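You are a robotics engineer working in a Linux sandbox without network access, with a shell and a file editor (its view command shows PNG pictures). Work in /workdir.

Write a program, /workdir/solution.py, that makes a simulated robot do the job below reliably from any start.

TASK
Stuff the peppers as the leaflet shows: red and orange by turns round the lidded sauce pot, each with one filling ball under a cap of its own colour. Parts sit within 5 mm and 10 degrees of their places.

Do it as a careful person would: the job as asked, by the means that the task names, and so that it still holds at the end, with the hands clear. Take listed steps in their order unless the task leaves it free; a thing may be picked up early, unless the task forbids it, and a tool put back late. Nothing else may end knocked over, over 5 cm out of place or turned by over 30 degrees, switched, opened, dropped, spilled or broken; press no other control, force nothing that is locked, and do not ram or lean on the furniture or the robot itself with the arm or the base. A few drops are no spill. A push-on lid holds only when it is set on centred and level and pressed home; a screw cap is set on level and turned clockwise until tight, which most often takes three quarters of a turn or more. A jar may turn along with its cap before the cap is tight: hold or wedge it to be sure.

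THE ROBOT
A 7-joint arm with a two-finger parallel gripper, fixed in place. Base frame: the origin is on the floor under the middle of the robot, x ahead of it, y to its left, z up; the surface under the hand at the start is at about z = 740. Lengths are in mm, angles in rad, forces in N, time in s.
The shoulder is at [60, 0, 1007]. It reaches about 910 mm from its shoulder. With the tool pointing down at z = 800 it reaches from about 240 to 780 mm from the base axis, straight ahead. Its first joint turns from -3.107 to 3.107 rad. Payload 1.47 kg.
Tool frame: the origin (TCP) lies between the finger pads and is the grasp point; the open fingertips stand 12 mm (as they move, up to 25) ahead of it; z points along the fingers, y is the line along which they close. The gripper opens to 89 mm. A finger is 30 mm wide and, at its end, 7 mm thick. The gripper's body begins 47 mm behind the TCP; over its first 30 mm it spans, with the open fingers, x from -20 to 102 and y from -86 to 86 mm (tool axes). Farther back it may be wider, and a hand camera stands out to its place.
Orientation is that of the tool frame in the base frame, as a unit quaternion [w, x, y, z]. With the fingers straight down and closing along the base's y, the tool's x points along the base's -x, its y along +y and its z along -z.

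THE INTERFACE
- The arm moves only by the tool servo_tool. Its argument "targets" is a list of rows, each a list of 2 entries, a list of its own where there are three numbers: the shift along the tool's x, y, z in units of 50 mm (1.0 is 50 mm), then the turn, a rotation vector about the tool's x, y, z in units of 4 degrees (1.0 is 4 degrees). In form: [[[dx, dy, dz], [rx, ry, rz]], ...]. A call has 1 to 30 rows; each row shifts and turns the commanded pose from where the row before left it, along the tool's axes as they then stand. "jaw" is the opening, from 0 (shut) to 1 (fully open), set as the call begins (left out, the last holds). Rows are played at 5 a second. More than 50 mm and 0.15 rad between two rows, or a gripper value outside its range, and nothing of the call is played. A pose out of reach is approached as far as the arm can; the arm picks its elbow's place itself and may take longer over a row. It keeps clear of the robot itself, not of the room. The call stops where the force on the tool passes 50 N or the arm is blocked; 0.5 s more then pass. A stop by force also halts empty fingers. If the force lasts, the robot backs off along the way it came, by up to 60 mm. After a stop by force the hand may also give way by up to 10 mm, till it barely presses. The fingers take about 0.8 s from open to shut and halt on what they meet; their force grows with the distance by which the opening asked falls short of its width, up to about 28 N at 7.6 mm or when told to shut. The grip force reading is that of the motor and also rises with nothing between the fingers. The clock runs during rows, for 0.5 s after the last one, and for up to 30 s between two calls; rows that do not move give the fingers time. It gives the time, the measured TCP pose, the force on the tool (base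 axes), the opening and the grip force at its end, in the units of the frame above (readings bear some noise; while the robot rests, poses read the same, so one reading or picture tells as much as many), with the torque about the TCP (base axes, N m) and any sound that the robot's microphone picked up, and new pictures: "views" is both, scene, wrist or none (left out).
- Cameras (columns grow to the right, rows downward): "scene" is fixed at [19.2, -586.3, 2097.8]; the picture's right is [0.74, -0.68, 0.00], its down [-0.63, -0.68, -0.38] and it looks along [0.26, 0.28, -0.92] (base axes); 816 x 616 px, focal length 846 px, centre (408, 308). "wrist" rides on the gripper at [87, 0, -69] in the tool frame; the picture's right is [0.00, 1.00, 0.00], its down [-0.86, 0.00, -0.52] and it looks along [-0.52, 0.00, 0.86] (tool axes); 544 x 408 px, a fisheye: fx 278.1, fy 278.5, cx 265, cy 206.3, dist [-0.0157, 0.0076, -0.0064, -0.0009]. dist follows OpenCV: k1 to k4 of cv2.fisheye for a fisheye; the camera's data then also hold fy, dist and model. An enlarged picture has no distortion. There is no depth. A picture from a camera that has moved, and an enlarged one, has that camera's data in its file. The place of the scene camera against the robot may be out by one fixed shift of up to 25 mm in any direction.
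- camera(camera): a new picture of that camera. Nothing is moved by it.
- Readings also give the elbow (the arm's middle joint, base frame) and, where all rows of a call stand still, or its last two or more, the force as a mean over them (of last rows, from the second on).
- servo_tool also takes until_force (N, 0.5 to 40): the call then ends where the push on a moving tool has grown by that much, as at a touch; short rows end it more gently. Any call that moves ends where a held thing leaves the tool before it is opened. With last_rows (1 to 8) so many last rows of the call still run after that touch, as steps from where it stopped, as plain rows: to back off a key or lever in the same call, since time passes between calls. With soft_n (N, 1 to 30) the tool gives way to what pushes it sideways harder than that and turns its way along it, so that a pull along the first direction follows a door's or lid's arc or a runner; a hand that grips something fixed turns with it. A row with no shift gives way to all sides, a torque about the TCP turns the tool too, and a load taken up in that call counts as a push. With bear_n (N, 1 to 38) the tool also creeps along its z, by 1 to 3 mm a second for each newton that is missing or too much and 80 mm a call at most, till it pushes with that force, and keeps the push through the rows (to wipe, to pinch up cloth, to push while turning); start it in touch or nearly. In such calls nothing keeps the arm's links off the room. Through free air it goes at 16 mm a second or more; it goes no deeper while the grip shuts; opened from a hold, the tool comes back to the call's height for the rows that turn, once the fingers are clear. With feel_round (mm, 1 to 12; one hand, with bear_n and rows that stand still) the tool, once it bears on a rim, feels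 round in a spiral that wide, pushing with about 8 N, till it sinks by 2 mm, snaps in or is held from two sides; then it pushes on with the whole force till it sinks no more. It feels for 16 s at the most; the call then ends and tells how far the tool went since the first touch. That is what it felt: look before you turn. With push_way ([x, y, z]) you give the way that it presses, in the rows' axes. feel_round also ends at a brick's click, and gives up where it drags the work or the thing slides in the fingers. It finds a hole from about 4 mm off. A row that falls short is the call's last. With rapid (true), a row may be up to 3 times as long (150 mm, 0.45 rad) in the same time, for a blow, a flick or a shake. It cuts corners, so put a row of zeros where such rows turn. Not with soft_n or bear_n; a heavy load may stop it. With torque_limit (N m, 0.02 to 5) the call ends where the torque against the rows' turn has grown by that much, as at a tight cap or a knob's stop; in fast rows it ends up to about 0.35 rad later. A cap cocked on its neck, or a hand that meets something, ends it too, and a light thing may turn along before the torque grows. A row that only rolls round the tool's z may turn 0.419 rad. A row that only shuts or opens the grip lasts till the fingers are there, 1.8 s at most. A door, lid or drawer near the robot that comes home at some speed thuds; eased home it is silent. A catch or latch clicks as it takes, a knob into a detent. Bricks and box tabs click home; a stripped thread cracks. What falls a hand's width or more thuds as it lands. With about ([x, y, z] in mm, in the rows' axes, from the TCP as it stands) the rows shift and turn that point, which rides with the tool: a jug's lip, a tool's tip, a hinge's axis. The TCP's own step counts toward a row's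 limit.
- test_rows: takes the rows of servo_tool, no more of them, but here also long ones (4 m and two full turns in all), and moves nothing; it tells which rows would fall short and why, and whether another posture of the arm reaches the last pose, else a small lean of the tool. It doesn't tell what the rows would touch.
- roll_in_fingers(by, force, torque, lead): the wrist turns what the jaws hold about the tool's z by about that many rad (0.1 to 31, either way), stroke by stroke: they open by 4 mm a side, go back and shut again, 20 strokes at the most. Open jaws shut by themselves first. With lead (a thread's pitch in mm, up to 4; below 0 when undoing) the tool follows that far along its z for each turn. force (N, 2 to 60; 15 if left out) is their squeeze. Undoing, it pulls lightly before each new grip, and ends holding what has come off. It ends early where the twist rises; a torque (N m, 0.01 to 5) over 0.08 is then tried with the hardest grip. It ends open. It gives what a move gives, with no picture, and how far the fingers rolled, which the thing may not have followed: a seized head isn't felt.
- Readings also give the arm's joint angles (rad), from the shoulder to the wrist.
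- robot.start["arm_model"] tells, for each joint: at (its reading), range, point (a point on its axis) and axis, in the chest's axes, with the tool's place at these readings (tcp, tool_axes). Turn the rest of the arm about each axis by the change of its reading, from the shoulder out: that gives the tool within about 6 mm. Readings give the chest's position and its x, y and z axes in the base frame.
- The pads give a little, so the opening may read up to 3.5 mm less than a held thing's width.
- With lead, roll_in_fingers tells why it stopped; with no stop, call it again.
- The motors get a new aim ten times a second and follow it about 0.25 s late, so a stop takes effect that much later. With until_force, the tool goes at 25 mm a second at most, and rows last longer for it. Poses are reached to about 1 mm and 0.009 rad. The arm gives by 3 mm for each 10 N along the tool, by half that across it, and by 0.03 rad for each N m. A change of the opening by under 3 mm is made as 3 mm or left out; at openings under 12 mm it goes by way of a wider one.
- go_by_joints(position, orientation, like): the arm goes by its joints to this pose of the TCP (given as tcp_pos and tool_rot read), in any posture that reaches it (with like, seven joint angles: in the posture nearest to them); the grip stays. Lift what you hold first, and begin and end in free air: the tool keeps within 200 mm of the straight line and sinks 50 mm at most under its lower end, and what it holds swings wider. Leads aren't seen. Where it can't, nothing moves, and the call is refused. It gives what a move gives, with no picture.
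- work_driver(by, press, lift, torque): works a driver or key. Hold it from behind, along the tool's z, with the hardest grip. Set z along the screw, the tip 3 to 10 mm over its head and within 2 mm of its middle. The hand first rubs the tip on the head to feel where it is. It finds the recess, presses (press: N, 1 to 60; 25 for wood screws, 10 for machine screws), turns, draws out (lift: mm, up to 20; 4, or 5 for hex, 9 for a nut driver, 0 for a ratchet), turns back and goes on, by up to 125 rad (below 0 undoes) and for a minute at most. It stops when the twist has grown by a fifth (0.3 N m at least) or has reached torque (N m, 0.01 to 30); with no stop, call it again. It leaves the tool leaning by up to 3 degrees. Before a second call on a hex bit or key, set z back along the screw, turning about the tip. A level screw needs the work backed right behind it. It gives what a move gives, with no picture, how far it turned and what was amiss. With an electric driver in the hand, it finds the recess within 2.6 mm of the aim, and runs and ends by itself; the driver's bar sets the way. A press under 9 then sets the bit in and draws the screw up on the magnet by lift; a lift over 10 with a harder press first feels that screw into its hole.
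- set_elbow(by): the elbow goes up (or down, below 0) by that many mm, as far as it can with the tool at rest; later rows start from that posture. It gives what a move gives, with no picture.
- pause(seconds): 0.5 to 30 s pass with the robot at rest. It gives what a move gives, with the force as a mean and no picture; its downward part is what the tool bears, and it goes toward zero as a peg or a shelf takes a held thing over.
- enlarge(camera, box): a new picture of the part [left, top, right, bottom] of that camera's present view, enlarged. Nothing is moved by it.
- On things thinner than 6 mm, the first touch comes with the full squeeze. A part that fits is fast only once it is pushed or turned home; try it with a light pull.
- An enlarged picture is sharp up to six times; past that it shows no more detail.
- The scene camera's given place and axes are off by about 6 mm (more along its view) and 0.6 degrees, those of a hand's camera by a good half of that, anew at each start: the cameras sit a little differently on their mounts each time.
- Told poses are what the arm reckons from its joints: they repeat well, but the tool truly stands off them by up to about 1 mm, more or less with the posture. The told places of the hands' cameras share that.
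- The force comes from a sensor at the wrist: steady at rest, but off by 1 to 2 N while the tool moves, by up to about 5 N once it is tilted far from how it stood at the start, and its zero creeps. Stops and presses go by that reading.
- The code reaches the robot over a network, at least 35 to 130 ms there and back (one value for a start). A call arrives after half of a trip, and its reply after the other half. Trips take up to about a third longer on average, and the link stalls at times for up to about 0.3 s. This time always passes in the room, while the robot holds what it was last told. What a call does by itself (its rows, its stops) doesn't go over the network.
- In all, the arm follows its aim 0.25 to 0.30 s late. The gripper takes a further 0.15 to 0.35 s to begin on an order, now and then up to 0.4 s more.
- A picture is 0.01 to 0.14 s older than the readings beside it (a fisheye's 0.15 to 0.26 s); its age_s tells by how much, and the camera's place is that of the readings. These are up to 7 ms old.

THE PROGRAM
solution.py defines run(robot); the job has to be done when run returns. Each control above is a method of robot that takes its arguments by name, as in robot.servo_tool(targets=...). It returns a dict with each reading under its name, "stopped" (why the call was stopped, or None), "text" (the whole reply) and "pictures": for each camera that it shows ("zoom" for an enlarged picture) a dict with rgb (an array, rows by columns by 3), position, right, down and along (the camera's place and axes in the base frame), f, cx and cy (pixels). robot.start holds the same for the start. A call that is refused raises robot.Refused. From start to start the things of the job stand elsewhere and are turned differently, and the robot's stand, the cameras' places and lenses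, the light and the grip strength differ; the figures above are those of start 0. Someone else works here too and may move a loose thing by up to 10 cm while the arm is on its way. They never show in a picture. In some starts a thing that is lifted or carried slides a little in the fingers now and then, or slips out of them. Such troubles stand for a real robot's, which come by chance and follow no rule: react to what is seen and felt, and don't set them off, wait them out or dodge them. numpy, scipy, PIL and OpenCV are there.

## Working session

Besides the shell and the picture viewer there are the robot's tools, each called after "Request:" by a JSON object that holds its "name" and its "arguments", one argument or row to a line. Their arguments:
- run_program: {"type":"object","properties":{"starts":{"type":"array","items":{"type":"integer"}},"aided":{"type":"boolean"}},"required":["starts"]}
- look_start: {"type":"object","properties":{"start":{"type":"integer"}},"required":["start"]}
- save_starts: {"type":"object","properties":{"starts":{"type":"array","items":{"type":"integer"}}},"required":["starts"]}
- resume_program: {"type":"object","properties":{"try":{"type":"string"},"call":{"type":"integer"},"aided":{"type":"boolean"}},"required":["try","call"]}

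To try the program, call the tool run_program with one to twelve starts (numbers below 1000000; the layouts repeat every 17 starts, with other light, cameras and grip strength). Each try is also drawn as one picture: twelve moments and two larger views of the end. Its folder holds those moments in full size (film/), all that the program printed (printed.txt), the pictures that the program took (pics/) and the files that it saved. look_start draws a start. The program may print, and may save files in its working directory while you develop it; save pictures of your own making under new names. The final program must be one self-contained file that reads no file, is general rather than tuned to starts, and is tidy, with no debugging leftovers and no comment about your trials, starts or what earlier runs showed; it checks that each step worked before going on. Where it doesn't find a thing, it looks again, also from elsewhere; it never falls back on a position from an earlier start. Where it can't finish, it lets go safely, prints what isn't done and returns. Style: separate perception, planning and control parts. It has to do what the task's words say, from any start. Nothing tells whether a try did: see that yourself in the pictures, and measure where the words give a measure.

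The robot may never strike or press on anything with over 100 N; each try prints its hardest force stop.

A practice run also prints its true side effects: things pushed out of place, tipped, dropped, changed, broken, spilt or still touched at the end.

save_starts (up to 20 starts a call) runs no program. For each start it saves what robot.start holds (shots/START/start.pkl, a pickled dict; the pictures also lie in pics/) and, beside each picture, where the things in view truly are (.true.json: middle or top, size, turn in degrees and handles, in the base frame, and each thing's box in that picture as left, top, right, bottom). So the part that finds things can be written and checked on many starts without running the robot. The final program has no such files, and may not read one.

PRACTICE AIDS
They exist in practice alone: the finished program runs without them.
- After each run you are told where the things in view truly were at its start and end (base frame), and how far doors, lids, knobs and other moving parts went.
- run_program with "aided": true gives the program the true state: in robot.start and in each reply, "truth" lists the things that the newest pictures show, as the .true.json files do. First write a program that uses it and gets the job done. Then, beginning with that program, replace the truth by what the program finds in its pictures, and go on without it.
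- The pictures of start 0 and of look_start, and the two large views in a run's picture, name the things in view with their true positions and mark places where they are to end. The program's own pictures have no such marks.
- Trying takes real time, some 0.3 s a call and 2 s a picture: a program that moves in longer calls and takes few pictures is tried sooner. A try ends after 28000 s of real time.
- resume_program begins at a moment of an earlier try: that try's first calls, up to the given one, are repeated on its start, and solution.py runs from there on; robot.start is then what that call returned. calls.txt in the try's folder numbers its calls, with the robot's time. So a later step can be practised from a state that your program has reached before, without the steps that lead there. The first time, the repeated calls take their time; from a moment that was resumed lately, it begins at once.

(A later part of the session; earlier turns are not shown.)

```bash
cd /workdir; wc -l src/*.py dev/*.py; cat src/a_head.py src/b_shapes.py src/c_view.py
```

```text
  105 src/a_head.py
  148 src/b_shapes.py
  170 src/c_view.py
  257 src/d_fit.py
  157 src/e_plan.py
  115 src/f_ctrl.py
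  680 dev/_all.py
   46 dev/base.py
   36 dev/core0.py
   14 dev/dbg.py
   22 dev/lib.py
    9 dev/mont.py
 1759 total
"""Stuff six peppers in a roaster, in the order of the leaflet.

The sauce pot goes into the middle hole and gets its lid; red and orange peppers go round it by
turns; each gets a filling ball and then a cap of its own colour.

Parts of this file: geometry, the parts' shapes, perception, planning, control, the job.
Lengths are in mm, angles in rad, forces in N. A part's frame has its origin in the middle of its
foot and z along its axis.
"""
import math
from dataclasses import dataclass
from functools import cached_property

import cv2
import numpy as np
from scipy.optimize import least_squares
from scipy.spatial.transform import Rotation

# ======================================================================================
# Geometry
# ======================================================================================

UP = np.array([0.0, 0.0, 1.0])
QUARTER = math.pi / 2


def wrap(angle, period=2 * math.pi):
    return (angle + period / 2) % period - period / 2


def unit(vector):
    return vector / (np.linalg.norm(vector, axis=-1, keepdims=True) + 1e-12)


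def turn(rotation_vector):
    return Rotation.from_rotvec(rotation_vector).as_matrix()


def turn_vector(matrix):
    return Rotation.from_matrix(matrix).as_rotvec()


def compass(angle):
    """Level unit vectors at these angles."""
    angle = np.asarray(angle, float)
    return np.stack([np.cos(angle), np.sin(angle), np.zeros_like(angle)], -1)


def bearing(vector):
    return math.atan2(vector[1], vector[0])


def apart(a, b):
    """Distance of two points as seen from above."""
    return math.hypot(a[0] - b[0], a[1] - b[1])


class Pose:
    """A rigid frame: origin p, axes in the columns of R."""

    def __init__(self, p=(0, 0, 0), R=None):
        self.p = np.array(p, float)
        self.R = np.eye(3) if R is None else np.array(R, float)

    @classmethod
    def upright(cls, p, yaw=0.0):
        return cls(p, turn(UP * yaw))

    def __matmul__(self, other):
        return Pose(self.R @ other.p + self.p, self.R @ other.R)

    def inverse(self):
        return Pose(-self.R.T @ self.p, self.R.T)

    def place(self, points):
        """Points of this frame, in the outer frame."""
        return np.asarray(points, float) @ self.R.T + self.p

    def local(self, points):
        """Points of the outer frame, in this frame."""
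        return (np.asarray(points, float) - self.p) @ self.R

    def shifted(self, by):
        return Pose(self.p + by, self.R)

    def at_height(self, z):
        return Pose([self.p[0], self.p[1], z], self.R)

    def turned(self, rotation_vector, about):
        R = turn(rotation_vector)
        return Pose(R @ (self.p - about) + about, R @ self.R)

    @property
    def axis(self):
        return self.R[:, 2]

    @property
    def yaw(self):
        return math.atan2(self.R[1, 0] - self.R[0, 1], self.R[0, 0] + self.R[1, 1])

    @property
    def tilt(self):
        return math.acos(np.clip(self.R[2, 2], -1, 1))


# ======================================================================================
# The parts' shapes
# ======================================================================================

TABLE_Z = 740.0          # roughly; measured again while the hand camera is calibrated
TRAY_FLOOR = 4.0         # heights over the table
ROASTER_FLOOR = 5.0
PLATE_TOP = 37.0
PLATE_THICKNESS = 1.2
ROASTER_RADIUS = 128.0
HOLE_RING = 81.3
HOLE_RADIUS = 31.0
POT_HOLE_RADIUS = 29.2
SLOTS = 6
CONTOUR_POINTS = 72

FINGER_HALF_WIDTH = 15.0
PAD_THICKNESS = 7.0
KNUCKLE_THICKNESS = 15.0
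KNUCKLE_SETBACK = 12.0   # the finger is thicker from so far behind its tip
FULL_OPENING = 89.0


def fingertip(opening):
    """How far the fingertips stand ahead of the TCP: they swing on 55 mm links."""
    return math.sqrt(55.0 ** 2 - (35.5 - (FULL_OPENING - opening) / 2) ** 2) - 30.0


def lobes(angle):
    """A pepper's radius relative to its greatest: four lobes, creased along x and y."""
    return 1 - 0.11 * (1 - np.abs(np.sin(2 * angle))) ** 2


def circle(radius, z, lobed=False, count=CONTOUR_POINTS):
    angle = (np.arange(count) + 0.5) * 2 * math.pi / count
    scale = lobes(angle) if lobed else np.ones(count)
    return compass(angle) * (radius * scale)[:, None] + UP * z


class Edge:
    """A circular edge of a part. The picture's `channel` is higher inside it than outside.

    `side` limits it to the half that is nearer to the eye or farther from it; an edge that lies
    `under` a mouth (radius, z) is seen only through that mouth.
    """

    def __init__(self, radius, z, channel, lobed=False, side=None, under=None):
        self.points = circle(radius, z, lobed)
        self.z, self.channel, self.side, self.under = z, channel, side, under

    def trace(self, eye):
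        sight = eye - self.points
        shown = sight[:, 2] > 0.15 * np.linalg.norm(sight, axis=1)
        if self.side:
            near = (sight[:, :2] * self.points[:, :2]).sum(1) > 0
            shown &= near if self.side == "near" else ~near
        if self.under:
            radius, z = self.under
            crossing = self.points + sight * ((z - self.z) / np.maximum(sight[:, 2:], 1e-6))
            shown &= np.hypot(crossing[:, 0], crossing[:, 1]) < radius - 1.0
        return self.points, shown


class Outline:
    """The silhouette of a turned body with this (radius, z) profile, from `above` upward."""

    def __init__(self, profile, channel, lobed=False, above=-1.0):
        profile = np.array(profile, float)
        run = np.r_[0, np.cumsum(np.linalg.norm(np.diff(profile, axis=0), axis=1))]
        marks = np.union1d(np.arange(0, run[-1], 1.5), run)
        rings = zip(np.interp(marks, run, profile[:, 0]), np.interp(marks, run, profile[:, 1]))
        self.mesh = np.vstack([circle(r, z, lobed, 2 * CONTOUR_POINTS) for r, z in rings])
        self.middle = UP * (profile[0, 1] + profile[-1, 1]) / 2
        self.channel, self.above = channel, above

    def trace(self, eye):
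        along = unit(self.middle - eye)
        right = unit(np.cross(along, UP if abs(along[2]) < 0.9 else [1.0, 0, 0]))
        x, y, depth = ((self.mesh - eye) @ np.array([right, np.cross(along, right), along]).T).T
        sector = ((np.arctan2(y, x) / (2 * math.pi) % 1) * CONTOUR_POINTS).astype(int)
        order = np.lexsort((np.hypot(x, y) / depth, sector))
        outermost = order[np.r_[np.diff(sector[order]) > 0, True]]
        points = self.mesh[outermost]
        return points, points[:, 2] > self.above


class Hole:
    """A hole in the roaster's plate: its upper edge on the near side, the lower one beyond."""

    channel = "hole"

    def __init__(self, middle, radius):
        self.middle = middle
        self.points = circle(radius, PLATE_TOP, count=48) + middle

    def trace(self, eye):
        far = ((self.points - eye)[:, :2] * (self.points - self.middle)[:, :2]).sum(1) > 0
        return self.points - np.outer(far, UP) * PLATE_THICKNESS, np.ones(len(far), bool)


@dataclass(eq=False)
class Shape:
    name: str
    radius: float
    height: float
    contours: list
    grip_width: float = 0.0      # where the fingers take it
    tips_at: float = 0.0         # height of the fingertips over its foot, when they do
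    plug: float = 0.0            # how deep its foot sinks into the mouth that it covers
    lobed: bool = False


PEPPER_PROFILE = [(16, 0), (19.8, 2.5), (22.5, 8), (25.6, 18), (27.7, 28), (28.9, 38), (29.4, 48),
                  (29.5, 58), (29.4, 66)]
CAP_PROFILE = [(29.4, 7), (29.2, 12), (27.8, 15.5), (25.2, 18.5), (20, 22), (14, 23.5)]
BALL_PROFILE = [(21 * math.sin(a), 21 - 21 * math.cos(a)) for a in np.linspace(0, math.pi, 19)]

POT = Shape("sauce pot", 28.0, 56.0,
            [Edge(23.8, 56, "shade"), Edge(24, 40, "warm", under=(24, 56))],
            grip_width=56.0, tips_at=37.0)
LID = Shape("lid", 29.0, 34.0,
            [Outline([(29, 7), (29, 10)], "any"),
             Outline([(7.5, 16), (7.5, 20), (9, 24), (9, 32), (7, 34)], "any", above=23)],
            grip_width=18.0, tips_at=16.5, plug=7.0)
PEPPER = Shape("pepper", 29.5, 66.0,
               [Outline(PEPPER_PROFILE, "warm", lobed=True), Edge(24.4, 66, "shade", lobed=True)],
               grip_width=57.0, tips_at=40.0, lobed=True)
BALL = Shape("filling ball", 21.0, 42.0, [Outline(BALL_PROFILE, "brown")],
             grip_width=42.0, tips_at=10.0)
CAP = Shape("cap", 29.5, 46.0,
            [Outline(CAP_PROFILE, "warm", lobed=True), Edge(12, 23, "green", side="near"),
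             Outline([(5.6, 28), (5.4, 40), (6.1, 46)], "green", above=33)],
            grip_width=12.0, tips_at=26.0, plug=7.0, lobed=True)


def hole_middle(slot):
    """In the roaster's frame; slot None is the pot's hole."""
    return np.zeros(3) if slot is None else HOLE_RING * compass(slot * 2 * math.pi / SLOTS)


def roaster_shape(empty):
    holes = [Hole(hole_middle(s), POT_HOLE_RADIUS if s is None else HOLE_RADIUS) for s in empty]
    return Shape("roaster", ROASTER_RADIUS, PLATE_TOP, holes)


EMPTY_ROASTER = roaster_shape([None, *range(SLOTS)])


# ======================================================================================
# Perception: pictures
# ======================================================================================

LENS_RADIUS = 278.0      # pixels of the fisheye that show anything
TABLE_GREY = 140.0       # pictures are scaled so that the table top has about this value


def ramp(values, low, high):
    return np.clip((values - low) / (high - low), 0, 1)


def sample(image, pixels):
    pixels = np.asarray(pixels, np.float32)
    return cv2.remap(image, pixels[..., 0], pixels[..., 1], cv2.INTER_CUBIC,
                     borderMode=cv2.BORDER_REPLICATE)


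def colour_gains(rgb):
    """Gains that turn the pale surfaces in a picture into a standard grey."""
    pixels = rgb.reshape(-1, 3).astype(float)
    top = pixels.max(1)
    pale = pixels[(top - pixels.min(1) < 0.25 * top) & (top >= np.median(top)) & (top < 250)]
    return TABLE_GREY / np.median(pale if len(pale) > 100 else pixels + 1, axis=0)


def hand_boxes(opening):
    """The hand's parts that can hide things from its camera, as corner pairs in the tool frame."""
    inner, tip, half = opening / 2 + 0.5, fingertip(opening) + 0.5, FINGER_HALF_WIDTH + 1
    finger = [((-half, inner, -60), (half, inner + PAD_THICKNESS + 1, tip)),
              ((-13, inner, -60), (13, inner + KNUCKLE_THICKNESS + 1, tip - KNUCKLE_SETBACK + 2)),
              ((-21, inner, -60), (21, inner + 22, tip - 42)),
              ((-21, inner, -90), (21, inner + 55, tip - 52))]
    mirrored = [((a[0], -b[1], a[2]), (b[0], -a[1], b[2])) for a, b in finger]
    return np.array(finger + mirrored + [((-40, -62, -150), (38, 62, -46))], float)


class Colours:
    """What the pixels of an RGB image look like."""

    def __init__(self, rgb):
        self.r, self.g, self.b = (np.maximum(rgb[..., i], 0) for i in range(3))

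    @cached_property
    def light(self):
        return np.log(self.r + self.g + self.b + 30)

    @cached_property
    def warmth(self):
        return (self.r - self.b) / (self.r + self.b + 20)

    @cached_property
    def redness(self):
        return (self.r - self.g) / (self.r + self.g + 20)

    @cached_property
    def vivid(self):
        return ramp(self.warmth, 0.3, 0.45) * ramp(self.redness, 0.12, 0.22)

    @cached_property
    def green(self):
        return ramp(-self.redness, 0.02, 0.08) * ramp((self.g - self.b) / (self.g + self.b + 20), 0.05, 0.12)

    @cached_property
    def brown(self):
        return ramp(self.warmth, 0.03, 0.14) * ramp(self.redness, 0.27, 0.19) * ramp(self.redness, -0.02, 0.02)


class View:
    """One picture, with its camera's model and the hand as it stood."""

    def __init__(self, picture, tool, opening, gains, mount=np.zeros(6)):
        self.tool, self.boxes = tool, hand_boxes(opening)
        u, _, vt = np.linalg.svd(np.array([picture[k] for k in ("right", "down", "along")], float).T)
        self.told = Pose(picture["position"], u @ vt)
        self.focal = np.array([picture["f"], picture.get("fy", picture["f"])], float)
        self.centre = np.array([picture["cx"], picture["cy"]], float)
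        self.fisheye = picture["dist"] if picture.get("model") == "fisheye" else None
        self.rgb = cv2.GaussianBlur((picture["rgb"] * gains).astype(np.float32), (0, 0), 0.7)
        self.colours = Colours(self.rgb)
        self.channels = {}
        self.remount(mount)

    def remount(self, mount):
        """Correct the told camera by a shift and a turn in its own axes."""
        self.camera = self.told @ Pose(mount[:3], turn(mount[3:]))

    def project(self, points):
        x = self.camera.local(points)
        if self.fisheye is None:
            return x[..., :2] / np.maximum(x[..., 2:], 1.0) * self.focal + self.centre
        off = np.hypot(x[..., 0], x[..., 1]) + 1e-9
        angle = np.minimum(np.arctan2(off, x[..., 2]), 1.3)
        bent = angle * np.polyval([*self.fisheye[::-1], 1.0], angle ** 2)
        return x[..., :2] * (bent / off)[..., None] * self.focal + self.centre

    def in_frame(self, pixels):
        rows, columns = self.rgb.shape[:2]
        inside = ((pixels > 3) & (pixels < [columns - 4, rows - 4])).all(-1)
        if self.fisheye is not None:
            inside &= np.linalg.norm(pixels - self.centre, axis=-1) < LENS_RADIUS
        return inside

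    def shows(self, points):
        """Which of these points are in the picture and not behind the hand."""
        eye = self.tool.local(self.camera.p)
        sight = self.tool.local(points) - eye + 1e-9
        seen = self.in_frame(self.project(points))
        for low, high in self.boxes:
            a, b = (low - eye) / sight, (high - eye) / sight
            enter, leave = np.minimum(a, b).max(-1), np.maximum(a, b).min(-1)
            seen &= ~((enter < leave) & (enter < 1) & (leave > 0))
        return seen

    def channel(self, name):
        """An image in which one kind of contour is a step of about 1 or more per pixel."""
        if name not in self.channels:
            c = self.colours
            makers = {
                "hole": lambda: -12 * np.log(c.r + 8),
                "shade": lambda: -np.sqrt(c.r) * 4,
                "warm": lambda: (c.r - np.maximum(c.b, 0.8 * c.g)) / 3,
                "green": lambda: np.maximum(c.g - (c.r + c.b) / 2, -25) / 2.5,
                "brown": lambda: 14 * cv2.GaussianBlur(
                    cv2.medianBlur(Colours(cv2.GaussianBlur(self.rgb, (0, 0), 1.2)).brown.astype(np.float32), 5), (0, 0), 1.0),
                "any": lambda: cv2.GaussianBlur(c.light, (0, 0), 0.6) * 70,
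            }
            self.channels[name] = np.ascontiguousarray(makers[name](), np.float32)
        return self.channels[name]


class TopView(Colours):
    """A picture laid onto a level plane, as a square map."""

    DIRECTIONS = compass(np.arange(20) * math.pi / 10)[:, :2]

    def __init__(self, view, middle, span, z):
        self.cell = max(1.5, span / 200)
        steps = np.arange(-span, span + self.cell / 2, self.cell)
        self.points = np.stack(np.broadcast_arrays(
            middle[0] + steps[None, :], middle[1] + steps[:, None], z), -1)
        super().__init__(sample(view.rgb, view.project(self.points)))
        self.seen = view.shows(self.points).astype(np.float32)

    def shift(self, values, by):
        """At each cell, the value that lies so many mm from it."""
        matrix = np.array([[1, 0, -by[0] / self.cell], [0, 1, -by[1] / self.cell]], np.float32)
        return cv2.warpAffine(values.astype(np.float32), matrix, values.shape[::-1])

    def ring(self, values, radius):
        return np.array([self.shift(values, radius * d) for d in self.DIRECTIONS])

    def smooth(self, values, sigma):
        return cv2.GaussianBlur(values.astype(np.float32), (0, 0), sigma / self.cell)

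    def all_round(self, evidence, radius):
        """The mean of a ring's evidence over the part of the ring that is in sight."""
        seen = self.ring(self.seen, radius)
        return (evidence * seen).sum(0) / np.maximum(seen.sum(0), 0.8 * len(seen))

    def peaks(self, score, least, spacing, most=10):
        score = score.copy()
        found = []
        while len(found) < most and score.max() > least:
            point = self.points[np.unravel_index(score.argmax(), score.shape)]
            found.append(point)
            score[np.linalg.norm(self.points - point, axis=-1) < spacing] = 0
        return found
```

```bash
cd /workdir; cat src/d_fit.py
```

```text
# ======================================================================================
# Perception: fitting a shape's contours to a picture
# ======================================================================================

# How far a fit may be expected to stray from its guess: shifts along x, y, z, then turns.
STANDING = np.array([50, 50, 0.7, 0.003, 0.003, 1.0])
RESTING = np.array([50, 50, 10, 0.3, 0.3, 1.0])
HELD = np.array([20, 1.0, 20, 0.03, 0.4, 0.1])       # in the tool's axes


@dataclass
class Fit:
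    pose: Pose
    support: float       # share of the visible contour that lies on an edge in the picture
    shown: int           # number of contour points in sight


@dataclass
class Contour:
    """Contour points of a shape, and how they lie in a picture."""
    channel: str
    points: np.ndarray   # in the shape's frame
    pixels: np.ndarray
    normals: np.ndarray  # outward


def contours(view, shape, pose):
    traced = []
    for feature in shape.contours:
        points, shown = feature.trace(pose.local(view.camera.p))
        pixels = view.project(pose.place(points))
        tangent = np.roll(pixels, -1, 0) - np.roll(pixels, 1, 0)
        normals = unit(tangent[:, ::-1] * [1, -1])
        normals *= np.sign((normals * (pixels - pixels.mean(0))).sum())
        shown = shown & view.shows(pose.place(points))
        if shown.any():
            traced.append(Contour(feature.channel, points[shown], pixels[shown], normals[shown]))
    return traced


def nearby_edges(view, contour, reach):
    """For each contour point, the offset along its normal to the best edge, and if there is one."""
    steps = np.arange(-math.ceil(reach) - 1.5, math.ceil(reach) + 1.6, 0.5)
    profile = sample(view.channel(contour.channel),
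                     contour.pixels[:, None] + contour.normals[:, None] * steps[:, None])
    fall = profile[:, :-2] - profile[:, 2:]
    if contour.channel == "any":
        fall = np.abs(fall)
    before, here, after = fall[:, :-2], fall[:, 1:-1], fall[:, 2:]
    offsets = steps[2:-2]
    merit = np.sqrt(np.maximum(here, 0)) * np.exp(-0.5 * (offsets / reach) ** 2)
    merit *= (here >= before) & (here >= after) & (here > 1.0)
    pick = np.arange(len(merit)), merit.argmax(1)
    a, b, c = before[pick], here[pick], after[pick]
    fine = np.clip(0.25 * (a - c) / np.minimum(a - 2 * b + c, -1e-6), -0.5, 0.5)
    return offsets[pick[1]] + fine, merit[pick] > 0


def edge_matches(view, shape, pose, reach):
    """Contour points, the edge pixels found for them, their normals, and how many were in sight."""
    points, pixels, normals, shown = [np.zeros((0, 3))], [np.zeros((0, 2))], [np.zeros((0, 2))], 0
    for contour in contours(view, shape, pose):
        offsets, found = nearby_edges(view, contour, reach)
        points.append(contour.points[found])
        pixels.append((contour.pixels + contour.normals * offsets[:, None])[found])
        normals.append(contour.normals[found])
        shown += len(found)
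    return np.vstack(points), np.vstack(pixels), np.vstack(normals), shown


def pixels_per_mm(view, point):
    return view.focal[0] / np.linalg.norm(point - view.camera.p)


def fit_shape(view, shape, guess, spread, axes=np.eye(3), reaches=(5, 3, 2, 1.2, 1.0)):
    """Move a guessed pose until the shape's contours lie on the picture's edges."""
    middle = guess.place(UP * shape.height / 2)
    scale = pixels_per_mm(view, middle)

    def posed(change):
        return guess.turned(axes @ change[3:], middle).shifted(axes @ change[:3])

    def misfit(change):
        return ((view.project(posed(change).place(points)) - pixels) * normals).sum(1)

    change, probes = np.zeros(6), np.diag([0.1] * 3 + [0.002] * 3)
    for reach in reaches:
        reach = max(reach * scale, 2.0)
        points, pixels, normals, shown = edge_matches(view, shape, posed(change), reach)
        if len(points) < 12:
            return Fit(guess, 0.0, shown)
        error = misfit(change)
        slope = np.array([(misfit(change + d) - error) / d.sum() for d in probes]).T
        step = np.zeros(6)
        for _ in range(6):
            weight = 0.25 / (1 + ((error + slope @ step) / (0.3 * reach)) ** 2)
            step = -np.linalg.solve(slope.T * weight @ slope + np.diag(spread ** -2.0),
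                                    slope.T @ (weight * error) + change / spread ** 2)
        change = change + step
    close = np.abs(misfit(change)) < max(1.0, 0.7 * scale)
    return Fit(posed(change), close.sum() / max(shown, 1), shown)


def fit_any_yaw(view, shape, guess, spread):
    """As fit_shape, for a part whose lobes may point any way."""
    fit = fit_shape(view, shape, guess, spread)
    if not shape.lobed:
        return fit
    pose = fit.pose
    turned = [pose @ Pose.upright((0, 0, 0), a) for a in np.arange(0, QUARTER, QUARTER / 4)]
    fits = [fit_shape(view, shape, p, spread, reaches=(2.5, 2, 1.5, 1.0)) for p in turned]
    return max(fits, key=lambda f: f.support)


def best_of(view, shape, guess, candidates, keep):
    """Of many poses near a guess, those whose contours lie on the strongest edges."""
    R = np.array([c.R for c in candidates])
    p = np.array([c.p for c in candidates])
    score = np.zeros(len(candidates))
    gap = max(1.5, 1.5 * pixels_per_mm(view, guess.p))
    for contour in contours(view, shape, guess):
        pixels = view.project(np.einsum("cij,nj->cni", R, contour.points) + p[:, None])
        image = view.channel(contour.channel)
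        fall = sample(image, pixels - gap * contour.normals) - sample(image, pixels + gap * contour.normals)
        score += ramp(np.abs(fall) if contour.channel == "any" else fall, 0, 8).sum(1)
    return [candidates[i] for i in np.argsort(-score)[:keep]]


def fit_held(view, shape, grip):
    """Where a held part is now, given its last known pose in the tool frame."""
    tool = view.tool
    guess, pinch = tool @ grip, tool.place(UP * 12)
    swings = [guess.turned(tool.R[:, 1] * a, pinch) for a in np.radians(np.arange(-30, 31, 10))]
    slides = [tool.R @ [x, 0, z] for x in np.arange(-14, 15, 2.0) for z in np.arange(-6, 21, 2.0)]
    starts = best_of(view, shape, guess, [s.shifted(d) for s in swings for d in slides], keep=3)
    unmoved = fit_shape(view, shape, guess, HELD, tool.R, reaches=(3, 2, 1.2, 1.0))
    moved = max((fit_shape(view, shape, s, HELD, tool.R) for s in starts), key=lambda f: f.support)
    return moved if moved.support > unmoved.support + 0.05 else unmoved


# ======================================================================================
# Perception: finding the roaster and the parts
# ======================================================================================

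@dataclass(eq=False)
class Thing:
    shape: Shape
    colour: str
    pose: Pose

    @property
    def middle(self):
        return self.pose.place(UP * self.shape.height / 2)


def pot_score(top):
    rim = top.ring(top.light, 26) - top.ring(top.light, 21)
    pale = top.ring(ramp(top.redness, 0.12, 0.06), 26)
    sauce = top.smooth(ramp(top.redness, 0.08, 0.2), 9)
    return top.all_round(ramp(rim, 0.1, 0.4) * pale, 26) * ramp(sauce, 0.25, 0.5)


def lid_score(top):
    light = top.smooth(top.light, 0.8)
    step = np.abs(top.ring(light, 27) - top.ring(light, 31))
    bumps = np.abs(top.ring(light, 26) - top.ring(light, 22))
    pale = top.smooth(ramp(np.abs(top.warmth), 0.2, 0.12) * ramp(top.light, 4.9, 5.3), 9)
    return top.all_round(ramp(step - bumps, 0.0, 0.08), 29) * ramp(pale, 0.7, 0.9)


def pepper_score(top):
    red = np.log(top.r + 10)
    rim = top.ring(red, 26) - top.ring(red, 20)
    stemless = ramp(top.smooth(top.green, 8), 0.2, 0.08)
    return top.all_round(ramp(rim, 0.05, 0.3) * top.ring(top.vivid, 26), 26) * stemless


def ball_score(top):
    grain = top.smooth(np.abs(top.light - top.smooth(top.light, 3)), 6)
    brown = top.smooth(top.brown, 2)
    fills = np.minimum(top.ring(brown, 7), top.ring(brown, 15))
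    return top.all_round(ramp(fills - top.ring(brown, 27), 0.1, 0.6), 15) * ramp(grain, 0.015, 0.035)


def cap_score(top):
    body = top.all_round(top.ring(top.vivid, 20), 20)
    return ramp(body, 0, 0.85) * ramp(top.smooth(top.green, 6), 0.1, 0.75)


# shape: score map, height of the plane it is made on, least score, least support of the fit
DETECTORS = {POT: (pot_score, 56, 0.5, 0.5), LID: (lid_score, 9, 0.45, 0.55),
             PEPPER: (pepper_score, 66, 0.45, 0.5), BALL: (ball_score, 21, 0.45, 0.3),
             CAP: (cap_score, 22, 0.45, 0.45)}


def colour_of(view, shape, pose):
    if not shape.lobed:
        return ""
    band = pose.place(circle(26, 66) if shape is PEPPER else circle(21, 20))
    c = Colours(sample(view.rgb, view.project(band)[None])[0])
    yellowness = (c.g - c.b) / np.maximum(c.r - c.b, 1)
    counts = (c.vivid > 0.5) & view.shows(band)
    return "orange" if counts.any() and np.median(yellowness[counts]) > 0.2 else "red"


def find_upright(view, shape, middle, span, floor):
    """The parts of one shape that stand on a level floor within `span` of a point."""
    scorer, height, least_score, least_support = DETECTORS[shape]
    top = TopView(view, middle, span + 35, floor + height)
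    things = []
    for peak in top.peaks(scorer(top), least_score, 1.4 * shape.radius):
        fit = fit_any_yaw(view, shape, Pose(peak - UP * height), STANDING)
        if fit.support >= least_support and fit.shown >= 40:
            things.append(Thing(shape, colour_of(view, shape, fit.pose), fit.pose))
    return things


def find_roaster(view, middle, span, table):
    """The roaster's rough pose, from six dark or filled holes in a pale plate; None if not seen."""
    top = TopView(view, middle, span + ROASTER_RADIUS, table + PLATE_TOP)
    pale = top.smooth(np.log(np.minimum(top.r, top.b) + 10), 2)
    hole = top.all_round(ramp(top.ring(pale, 38) - top.ring(pale, 23), 0.1, 0.5), 30)
    best = (0.5, None)
    for yaw in np.arange(0, 2 * math.pi / SLOTS, math.radians(3)):
        frame = Pose.upright((0, 0, 0), yaw)
        score = np.mean([top.shift(hole, frame.place(hole_middle(s))) for s in range(SLOTS)], 0)
        if score.max() > best[0]:
            peak = top.points[np.unravel_index(score.argmax(), score.shape)]
            best = (score.max(), frame.shifted(peak - UP * PLATE_TOP))
    return best[1]


def calibrate(views, roaster):
    """The hand camera's true seat, the roaster's pose and the misfit in pixels, from views of it."""
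    prior = np.array([6, 6, 6, 0.02, 0.02, 0.02, 100, 100, 3, 1.0])

    def posed(x):
        return Pose.upright(roaster.p + x[6:9], roaster.yaw + x[9])

    def misfits(x):
        errors = []
        for view, (points, pixels, normals, _) in zip(views, matches):
            view.remount(x[:6])
            errors.append(((view.project(posed(x).place(points)) - pixels) * normals).sum(1))
        return errors

    x = np.zeros(10)
    for reach in (14, 8, 4, 2.5, 2):
        for view in views:
            view.remount(x[:6])
        matches = [edge_matches(view, EMPTY_ROASTER, posed(x), reach) for view in views]
        x = least_squares(lambda y: np.concatenate(misfits(y) + [y / prior]), x, x_scale=prior,
                          loss="cauchy", f_scale=0.2 * reach).x
    support = min((np.abs(e) < 1).sum() / max(m[3], 100) for e, m in zip(misfits(x), matches))
    return x[:6], posed(x), support
```

```bash
cd /workdir; cat src/e_plan.py src/f_ctrl.py dev/dbg.py dev/lib.py /tmp/collect.py /tmp/t1.py
```

```text
# ======================================================================================
# Planning
# ======================================================================================

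SHOULDER = np.array([60.0, 0.0, 1007.0])
WRIST_BEHIND_TCP = 247.0     # the last elbow-side joint lies so far behind the TCP ...
WRIST_OFFSET = 76.0          # ... and so far off the tool's axis
USABLE_REACH = 632.0         # from the shoulder to that joint
CAMERA_AHEAD = 86.0          # the hand camera's offset along the tool's x
CLEAR_HEIGHT = 135.0         # over the table: nothing in the roaster stands this high
APPROACH_GAP = 14.0          # the jaws open so much wider than the part
RELEASE_GAP = 11.0
MOST_SWIVEL = math.radians(110)


@dataclass(frozen=True)
class Step:
    shape: Shape
    colour: str = ""
    slot: int = None

    def __str__(self):
        where = "the middle" if self.slot is None else f"place {self.slot + 1}"
        return f"{self.colour} {self.shape.name} in {where}".strip()


def slot_colour(slot):
    """As in the leaflet's view from above, counted anticlockwise from the reader's right."""
    return "orange" if slot % 2 else "red"


def leaflet_steps():
    slots = range(SLOTS)
    return ([Step(POT), Step(LID)]
            + [Step(PEPPER, slot_colour(s), s) for s in slots]
            + [Step(BALL, "", s) for s in slots]
            + [Step(CAP, slot_colour(s), s) for s in slots])


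def nearest_turn(pose, yaw, period):
    """The pose, turned about its axis by whole periods to come closest to a yaw."""
    return pose @ Pose.upright((0, 0, 0), yaw + wrap(pose.yaw - yaw, period) - pose.yaw)


def readers_right(roaster, things):
    """The direction in which the things are laid out along the table, to the robot's right."""
    right = compass(outward(roaster.p) - QUARTER)
    if len(things) < 6:
        return bearing(right)
    spread = np.array([t.pose.p[:2] for t in things])
    along = np.linalg.svd(spread - spread.mean(0))[2][0]
    return bearing(along if along @ right[:2] > 0 else -along)


def outward(point):
    return bearing(point - SHOULDER)


def hand_pose(tcp, heading, lean=0.0):
    """Fingers down, the camera's side toward `heading`, the fingertips swung that way by `lean`."""
    return Pose(tcp, turn(UP * heading) @ np.diag([1.0, -1, -1]) @ turn([0, lean, 0]))


def heading_of(tool):
    return bearing(tool.R[:, 1]) + QUARTER


def swivel(tool):
    """How far the wrist is rolled from its middle, where the camera's side points outward."""
    return wrap(heading_of(tool) - outward(tool.p))


def in_reach(tool):
    arm = tool.p - WRIST_BEHIND_TCP * tool.axis - SHOULDER
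    axial = arm @ tool.axis
    return math.hypot(axial, np.linalg.norm(arm - axial * tool.axis) - WRIST_OFFSET) < USABLE_REACH


def lookout(point, distance, heading=None, slant=0.0):
    """A hand pose whose camera sees a point from so far, `slant` off the vertical."""
    heading = outward(point) if heading is None else heading
    eye = point + distance * (UP * math.cos(slant) + compass(heading) * math.sin(slant))
    for lean in np.radians(np.arange(20, 46, 5)) - slant:
        hand = hand_pose((0, 0, 0), heading, lean)
        hand = hand.shifted(eye - hand.place([CAMERA_AHEAD, 0, -70]))
        if in_reach(hand):
            return hand
    while not in_reach(hand) and apart(hand.p, SHOULDER) > 300:
        hand = hand.shifted(-20 * compass(outward(hand.p)))
    return hand


def hand_outline(opening):
    """Points on the outside of the hand, in the tool frame."""
    half, tip = opening / 2, fingertip(opening)
    bars = [(FINGER_HALF_WIDTH, half, tip), (FINGER_HALF_WIDTH, half + PAD_THICKNESS, tip),
            (11, half + KNUCKLE_THICKNESS, tip - KNUCKLE_SETBACK), (19, half + 22, tip - 42),
            (20, half + 42, tip - 55), (20, 86, -47)]
    points = [(x * k, y * side, z) for x, y, z in bars for k in (-1, -0.5, 0, 0.5, 1) for side in (-1, 1)]
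    return np.array(points + [(x, y, -47) for x in (50, 102) for y in (-40, 0, 40)])


def clearance(tool, opening, obstacles):
    """The least distance of the hand from things, each taken as an upright cylinder."""
    points = tool.place(hand_outline(opening))
    least = 50.0
    for thing in obstacles:
        radius, top = thing.bulk
        beside = np.linalg.norm(points[:, :2] - thing.middle[:2], axis=1) - radius
        least = min(least, np.maximum(beside, points[:, 2] - top).min())
    return least


def grasp_pose(thing, heading, lean):
    """The hand round a part's axis, its lowest fingertip corner at the part's grip height."""
    shape = thing.shape
    hand = hand_pose((0, 0, 0), heading, lean)
    hand = hand.turned(np.cross(UP, thing.pose.axis), hand.p) if thing.pose.tilt > 0.05 else hand
    tips = thing.pose.place(UP * (shape.tips_at + 0.8 * FINGER_HALF_WIDTH * math.sin(lean)))
    return hand.shifted(tips - hand.axis * fingertip(shape.grip_width))


def place_options(shape, seat, grip):
    """The poses of the hand that put a part, held in this grip, on its seat."""
    period = QUARTER if shape.lobed else math.radians(15)
    return [seat @ Pose.upright((0, 0, 0), a) @ grip.inverse() for a in np.arange(0, 2 * math.pi, period)]


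def pose_cost(tool, opening, obstacles, lift):
    if abs(swivel(tool)) > MOST_SWIVEL or not (in_reach(tool) and in_reach(tool.shifted(UP * lift))):
        return math.inf
    return abs(swivel(tool)) + 0.03 * max(0.0, 12 - clearance(tool, opening, obstacles)) ** 2


def best_placing(shape, seat, grip, obstacles):
    """The cheapest hand pose for setting the part down, and its cost."""
    options = place_options(shape, seat, grip)
    costs = [pose_cost(o, shape.grip_width + RELEASE_GAP, obstacles, 130) for o in options]
    return options[int(np.argmin(costs))], min(costs)


def best_grasp(thing, seat, near_part, near_seat):
    """The grasp with room for the fingers both where the part stands and at its seat."""
    shape = thing.shape
    for lean in np.radians(np.arange(0, 41, 4)):
        best = (math.inf, None)
        for offset in np.radians(np.arange(-90, 91, 7.5)):
            grasp = grasp_pose(thing, outward(thing.pose.p) + offset, lean)
            cost = pose_cost(grasp, shape.grip_width + APPROACH_GAP, near_part, 130)
            if cost < best[0]:
                cost += best_placing(shape, seat, grasp.inverse() @ thing.pose, near_seat)[1]
                best = min(best, (cost, grasp), key=lambda pair: pair[0])
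        if best[1] is not None:
            return best[1]
    return None


# ======================================================================================
# Control
# ======================================================================================

ROW_SHIFT = 50.0                 # the units of a servo row
ROW_TURN = math.radians(4)
MOST_ROWS = 30
STILL = [[0.0, 0.0, 0.0], [0.0, 0.0, 0.0]]
TRAVEL_PACE = 40.0               # mm a row
CARRY_PACE = 28.0
TURN_PACE = 0.13                 # rad a row
SQUEEZE = 9.0                    # the jaws are told to shut so far under a part's width


class Setback(Exception):
    """A step didn't go as planned; it may be tried again."""


class Lost(Setback):
    """The held part has left the fingers."""


class Arm:
    """Moves the hand through poses in the base frame, and checks that it got there."""

    def __init__(self, robot):
        self.robot = robot
        self.note(robot.start)

    def note(self, reply):
        w, x, y, z = reply["tool_rot"]
        self.reply = reply
        self.pose = Pose(reply["tcp_pos"], Rotation.from_quat([x, y, z, w]).as_matrix())
        self.opening = reply["opening"]
        self.roll = reply["joint angles"][6]

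    def rows_through(self, waypoints, pace):
        """Eased straight legs; the wrist always rolls the way that keeps it off its stops."""
        rows, start = [], self.pose
        rolled = wrap(swivel(start) + self.roll) - self.roll
        for goal in waypoints:
            spin = swivel(goal) - rolled + wrap(outward(goal.p) - outward(start.p))
            tip = turn_vector((turn(UP * spin) @ start.R).T @ goal.R)
            length = max(np.linalg.norm(goal.p - start.p) / pace,
                         (abs(spin) + np.linalg.norm(tip)) / TURN_PACE)
            speeds = np.ones(max(1, math.ceil(length)))
            if length > 1.5:
                speeds = np.r_[0.35, 0.7, np.ones(max(0, math.ceil(length - 2.1))), 0.7, 0.35]
            here = start
            for share in np.cumsum(speeds) / speeds.sum():
                there = Pose(start.p + share * (goal.p - start.p),
                             turn(UP * spin * share) @ start.R @ turn(tip * share))
                step = here.inverse() @ there
                rows.append([(step.p / ROW_SHIFT).tolist(), (turn_vector(step.R) / ROW_TURN).tolist()])
                here = there
            start, rolled = goal, swivel(goal)
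        return rows

    def play(self, rows, opening=None, look=False, **options):
        """Play rows; tell why they were stopped, if they were."""
        if opening is not None:
            options["jaw"] = float(np.clip(opening / FULL_OPENING, 0, 1))
        for first in range(0, len(rows), MOST_ROWS):
            if look and first + MOST_ROWS >= len(rows):
                options["views"] = "wrist"
            self.note(self.robot.servo_tool(targets=rows[first:first + MOST_ROWS], **options))
            stopped = self.reply["stopped"]
            if stopped and "left the tool" in stopped:
                raise Lost("it slipped out of the fingers")
            if stopped:
                return stopped
        return None

    def off(self, goal):
        return np.linalg.norm(self.pose.p - goal.p), np.linalg.norm(turn_vector(self.pose.R.T @ goal.R))

    def move(self, *waypoints, pace=TRAVEL_PACE, within=4.0, opening=None, look=False):
        """Go through free air, and correct until the last pose is met within so many mm."""
        goal = waypoints[-1]
        for _ in range(3):
            stopped = self.play(self.rows_through(waypoints, pace) + [STILL], opening, look)
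            shift, twist = self.off(goal)
            if stopped or shift > 25 or twist > 0.15:
                raise Setback(f"the arm didn't get where it was sent ({stopped or 'it fell short'})")
            if shift < within and twist < 0.02:
                return
            waypoints = [goal]
        if shift > max(within, 3.0):
            raise Setback("the arm doesn't settle where it was sent")

    def feel(self, goal, force, pace=4.0, look=False):
        """Go slowly toward a pose; tell whether something was touched on the way."""
        return bool(self.play(self.rows_through([goal], pace), look=look, until_force=force))

    def set_jaws(self, opening):
        self.play([STILL] * 4, opening)

    def unwind(self, goal):
        """Go to a pose in the arm's plain posture: elbow up, wrist in the middle of its range."""
        x, y, z, w = Rotation.from_matrix(goal.R).as_quat()
        like = [outward(goal.p), 0.0, 0.0, 1.8, 0.0, 1.2, -swivel(goal)]
        try:
            self.note(self.robot.go_by_joints(position=goal.p.tolist(), orientation=[w, x, y, z], like=like))
        except self.robot.Refused:
            pass
        if max(np.array(self.off(goal)) / [4.0, 0.02]) > 1:
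            self.move(goal)

    def picture(self):
        """The hand camera's picture at the present pose."""
        if "wrist" not in (self.reply.get("pictures") or {}):
            self.reply = dict(self.reply, pictures=self.robot.camera(camera="wrist")["pictures"])
        return self.reply["pictures"]["wrist"]



# ---- development wrapper (not part of the final program) ----
import pickle as _pickle, time as _time, traceback as _tb
np.set_printoptions(linewidth=200,suppress=True,precision=1)
_VIEWS=[]
_vinit=View.__init__
def _vi(self,picture,tool,opening,gains,mount=np.zeros(6),*a,**k):
    _vinit(self,picture,tool,opening,gains,mount,*a,**k)
    self.no=len(_VIEWS); import sys
    names=[]; f=sys._getframe(1)
    while f and len(names)<5: names.append(f.f_code.co_name); f=f.f_back
    _VIEWS.append(dict(pic={kk:vv for kk,vv in picture.items() if kk!='rgb'},sig=int(picture['rgb'][::7,::7].astype(np.int64).sum()),p=tool.p,R=tool.R,opening=opening,gains=gains,mount=np.array(mount),by=names,step=_STEP[0],fits=[]))
View.__init__=_vi
_STEP=['']
import glob, json, pickle, sys, time
src=''.join(open(f).read() for f in sorted(glob.glob('/workdir/src/[a-y]_*.py')))
exec(compile(src,'/workdir/dev/_all.py','exec')); open('/workdir/dev/_all.py','w').write(src)
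np.set_printoptions(linewidth=200,suppress=True,precision=2)
def loadpic(f):
    c=json.load(open(f[:-4]+'.json')); c['rgb']=cv2.imread(f)[:,:,::-1].copy(); return c
def toolpose(r):
    q=r['tool_rot']; return Pose(r['tcp_pos'],Rotation.from_quat([q[1],q[2],q[3],q[0]]).as_matrix())
def overlay(view,items,sc=2,im=None):
    if im is None: im=cv2.resize(np.clip(view.rgb,0,255).astype(np.uint8)[:,:,::-1],None,fx=sc,fy=sc,interpolation=cv2.INTER_CUBIC)
    for shape,pose in items:
        s=pixels_per_mm(view,pose.p)
        for c in contours(view,shape,pose):
            off,ok=nearby_edges(view,c,max(2,s))
            for p,o,k in zip(c.pixels,off,ok):
                cv2.circle(im,(int((p[0]+.5)*sc),int((p[1]+.5)*sc)),1,(0,255,0) if k and abs(o)<max(1,.7*s) else (255,0,255),-1)
    return im
def sheet(L,n,out='/workdir/pics/a.png'):
    h=max(x.shape[0] for x in L); w=max(x.shape[1] for x in L)
    L=[cv2.copyMakeBorder(x,0,h-x.shape[0],0,w-x.shape[1],cv2.BORDER_CONSTANT) for x in L]
    while len(L)%n: L.append(np.zeros_like(L[0]))
    cv2.imwrite(out,np.vstack([np.hstack(L[i:i+n]) for i in range(0,len(L),n)]))
def run(robot):
    arm=Arm(robot)
    gains=colour_gains(arm.picture()['rgb']); mount=np.zeros(6)
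    look=lambda:View(arm.picture(),arm.pose,arm.opening,gains,mount)
    try:
        arm.move(arm.pose.at_height(1100))
        c=SHOULDER*[1,1,0]+470*compass(0.25)+UP*TABLE_Z
        arm.unwind(lookout(c,470)); print(arm.reply['joint angles'],arm.reply['clock'])
        gains=colour_gains(arm.picture()['rgb']); v=look()
        ro=find_roaster(v,c,400,TABLE_Z); ro=fit_shape(v,EMPTY_ROASTER,ro,STANDING).pose
        top=ro.p+UP*PLATE_TOP; views=[]
        for h,d,s in ((-80,230,20),(-40,280,0),(0,190,30),(40,300,10),(85,210,20)):
            arm.move(lookout(top,d,outward(top)+math.radians(h),math.radians(s)),look=True); views.append(look()); print(arm.pose.p,arm.reply['joint angles'])
        mount,ro,sup=calibrate(views,ro); print('CAL',mount[:3].round(2).tolist(),np.degrees(mount[3:]).round(2).tolist(),ro.p.round(2).tolist(),np.degrees(ro.yaw),sup)
        for a in (45,-40):
            c=SHOULDER*[1,1,0]+(apart(ro.p,SHOULDER)+80)*compass(outward(ro.p)+math.radians(a))+UP*TABLE_Z
            arm.move(arm.pose.at_height(max(1000,arm.pose.p[2])),lookout(c,400),look=True); v=look()
        pots=find_upright(v,POT,c,300,744); print([p.pose.p for p in pots])
        if pots:
            L=pots[0].pose.p+110*compass(outward(ro.p)-QUARTER)
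            arm.move(lookout(L,260,None,0.15),look=True); look()
            arm.move(lookout(L,190,None,0.35),look=True); look()
    finally:
        _pickle.dump(_VIEWS,open('views.pkl','wb'))
exec(open('/workdir/dev/lib.py').read())
ims=[]
for i in range(17):
    s=pickle.load(open(f'shots/{i}/start.pkl','rb')); pic=s['pictures']['wrist']
    T=json.load(open(f'shots/{i}/pics/000_scene.true.json'))['things']; r=[x for x in T if 'roaster' in x['name']][0]
    g=colour_gains(pic['rgb']); v=View(pic,toolpose(s),s['opening'],g)
    t=time.time(); ro=find_roaster(v,v.tool.p,450,740); t1=time.time()-t
    items=[]; out=[]
    for sh in (POT,LID,PEPPER,BALL,CAP):
        f=find_upright(v,sh,v.tool.p,400,744); items+=[(sh,x.pose) for x in f]; out.append(sh.name[:3]+':'+''.join((x.colour or 'x')[0] for x in f))
    if ro: items.append((EMPTY_ROASTER,fit_shape(v,EMPTY_ROASTER,ro,STANDING).pose))
    print(i,g,None if ro is None else (ro.p[:2]-r['centre'][:2],round(np.degrees(wrap(ro.yaw-np.radians(r['yaw']),np.pi/3)))),out,round(t1,1),round(time.time()-t-t1,1))
    ims.append(overlay(v,items,1))
sheet([ims[i] for i in (1,3,5,8,9,10,12,13,15)],3)
```

View /workdir/start0/pics/000_scene.png

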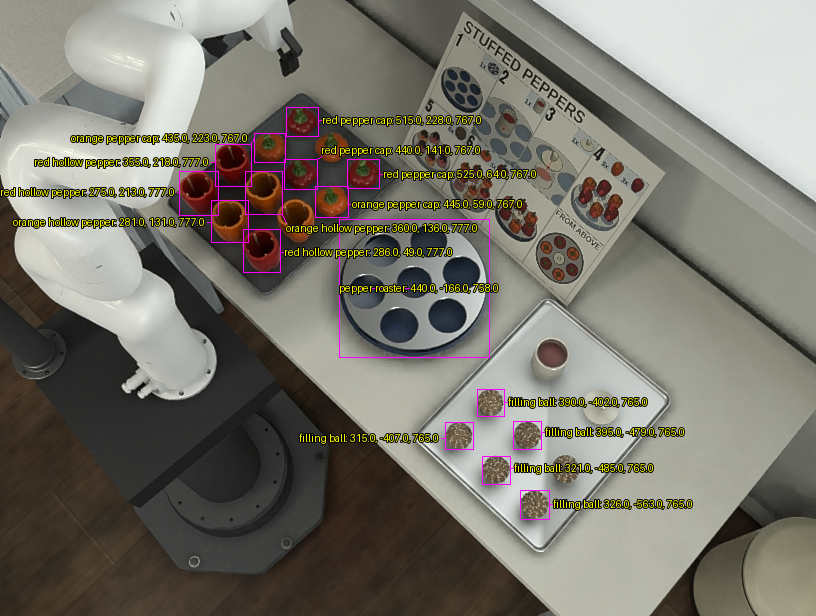

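```bash
cd /workdir; ls runs runs/008_start1 runs/008_start1/pics; cat dev/mont.py; cat runs/008_start9/printed.txt | head -30; python dev/mont.py pics/a.png 4 0.9 $(ls runs/008_start9/pics/*wrist*.png | head -12)
```

```text
runs:
002_start0
003_start0
004_start0
005_start0
006_start0
007_start0
008_start1
008_start14
008_start9

runs/008_start1:
calls.txt
film
film.png
pics
printed.txt
solution.py
views.pkl

runs/008_start1/pics:
000_scene.json
000_scene.png
000_wrist.json
000_wrist.png
004_wrist.json
004_wrist.png
005_wrist.json
005_wrist.png
006_wrist.json
006_wrist.png
008_wrist.json
008_wrist.png
009_wrist.json
009_wrist.png
011_wrist.json
011_wrist.png
012_wrist.json
012_wrist.png
014_wrist.json
014_wrist.png
016_wrist.json
016_wrist.png
018_wrist.json
018_wrist.png
import sys, cv2, numpy as np
out,n,sc=sys.argv[1],int(sys.argv[2]),float(sys.argv[3])
L=[cv2.imread(f) for f in sys.argv[4:]]
L=[cv2.resize(x,None,fx=sc,fy=sc,interpolation=cv2.INTER_AREA if sc<1 else cv2.INTER_CUBIC) for x in L]
h=max(x.shape[0] for x in L); w=max(x.shape[1] for x in L)
L=[cv2.copyMakeBorder(x,0,h-x.shape[0],0,w-x.shape[1],cv2.BORDER_CONSTANT) for x in L]
for x,f in zip(L,sys.argv[4:]): cv2.putText(x,f.split('/')[-1][:-4],(3,12),0,0.45,(0,255,255),1)
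while len(L)%n: L.append(np.zeros_like(L[0]))
cv2.imwrite(out,np.vstack([np.hstack(L[i:i+n]) for i in range(0,len(L),n)]))
[0.251, -0.497, -0.002, 2.203, 0.0, 1.084, 0.003] 5.4
[433.7  39.2 922.4] [-0.087, -0.26, 0.185, 2.442, 0.054, 0.963, 1.37]
[389.   63.7 961.3] [0.079, -0.653, 0.251, 2.698, -0.159, 0.867, 0.998]
[433.6  32.7 887. ] [0.208, -0.077, -0.12, 2.342, -0.007, 1.049, 0.007]
[421.3  18.3 988.4] [0.279, -0.497, -0.26, 2.47, -0.01, 1.028, -0.744]
[435.3  17.8 902.8] [0.417, -0.246, -0.361, 2.478, -0.108, 0.895, -1.435]
CAL [-2.32, 0.14, -2.95] [-0.34, -0.05, 0.31] [431.89, 33.53, 738.15] 32.90560065547892 0.8571428571428571
[array([ 554.2, -252. ,  743.9])]
```

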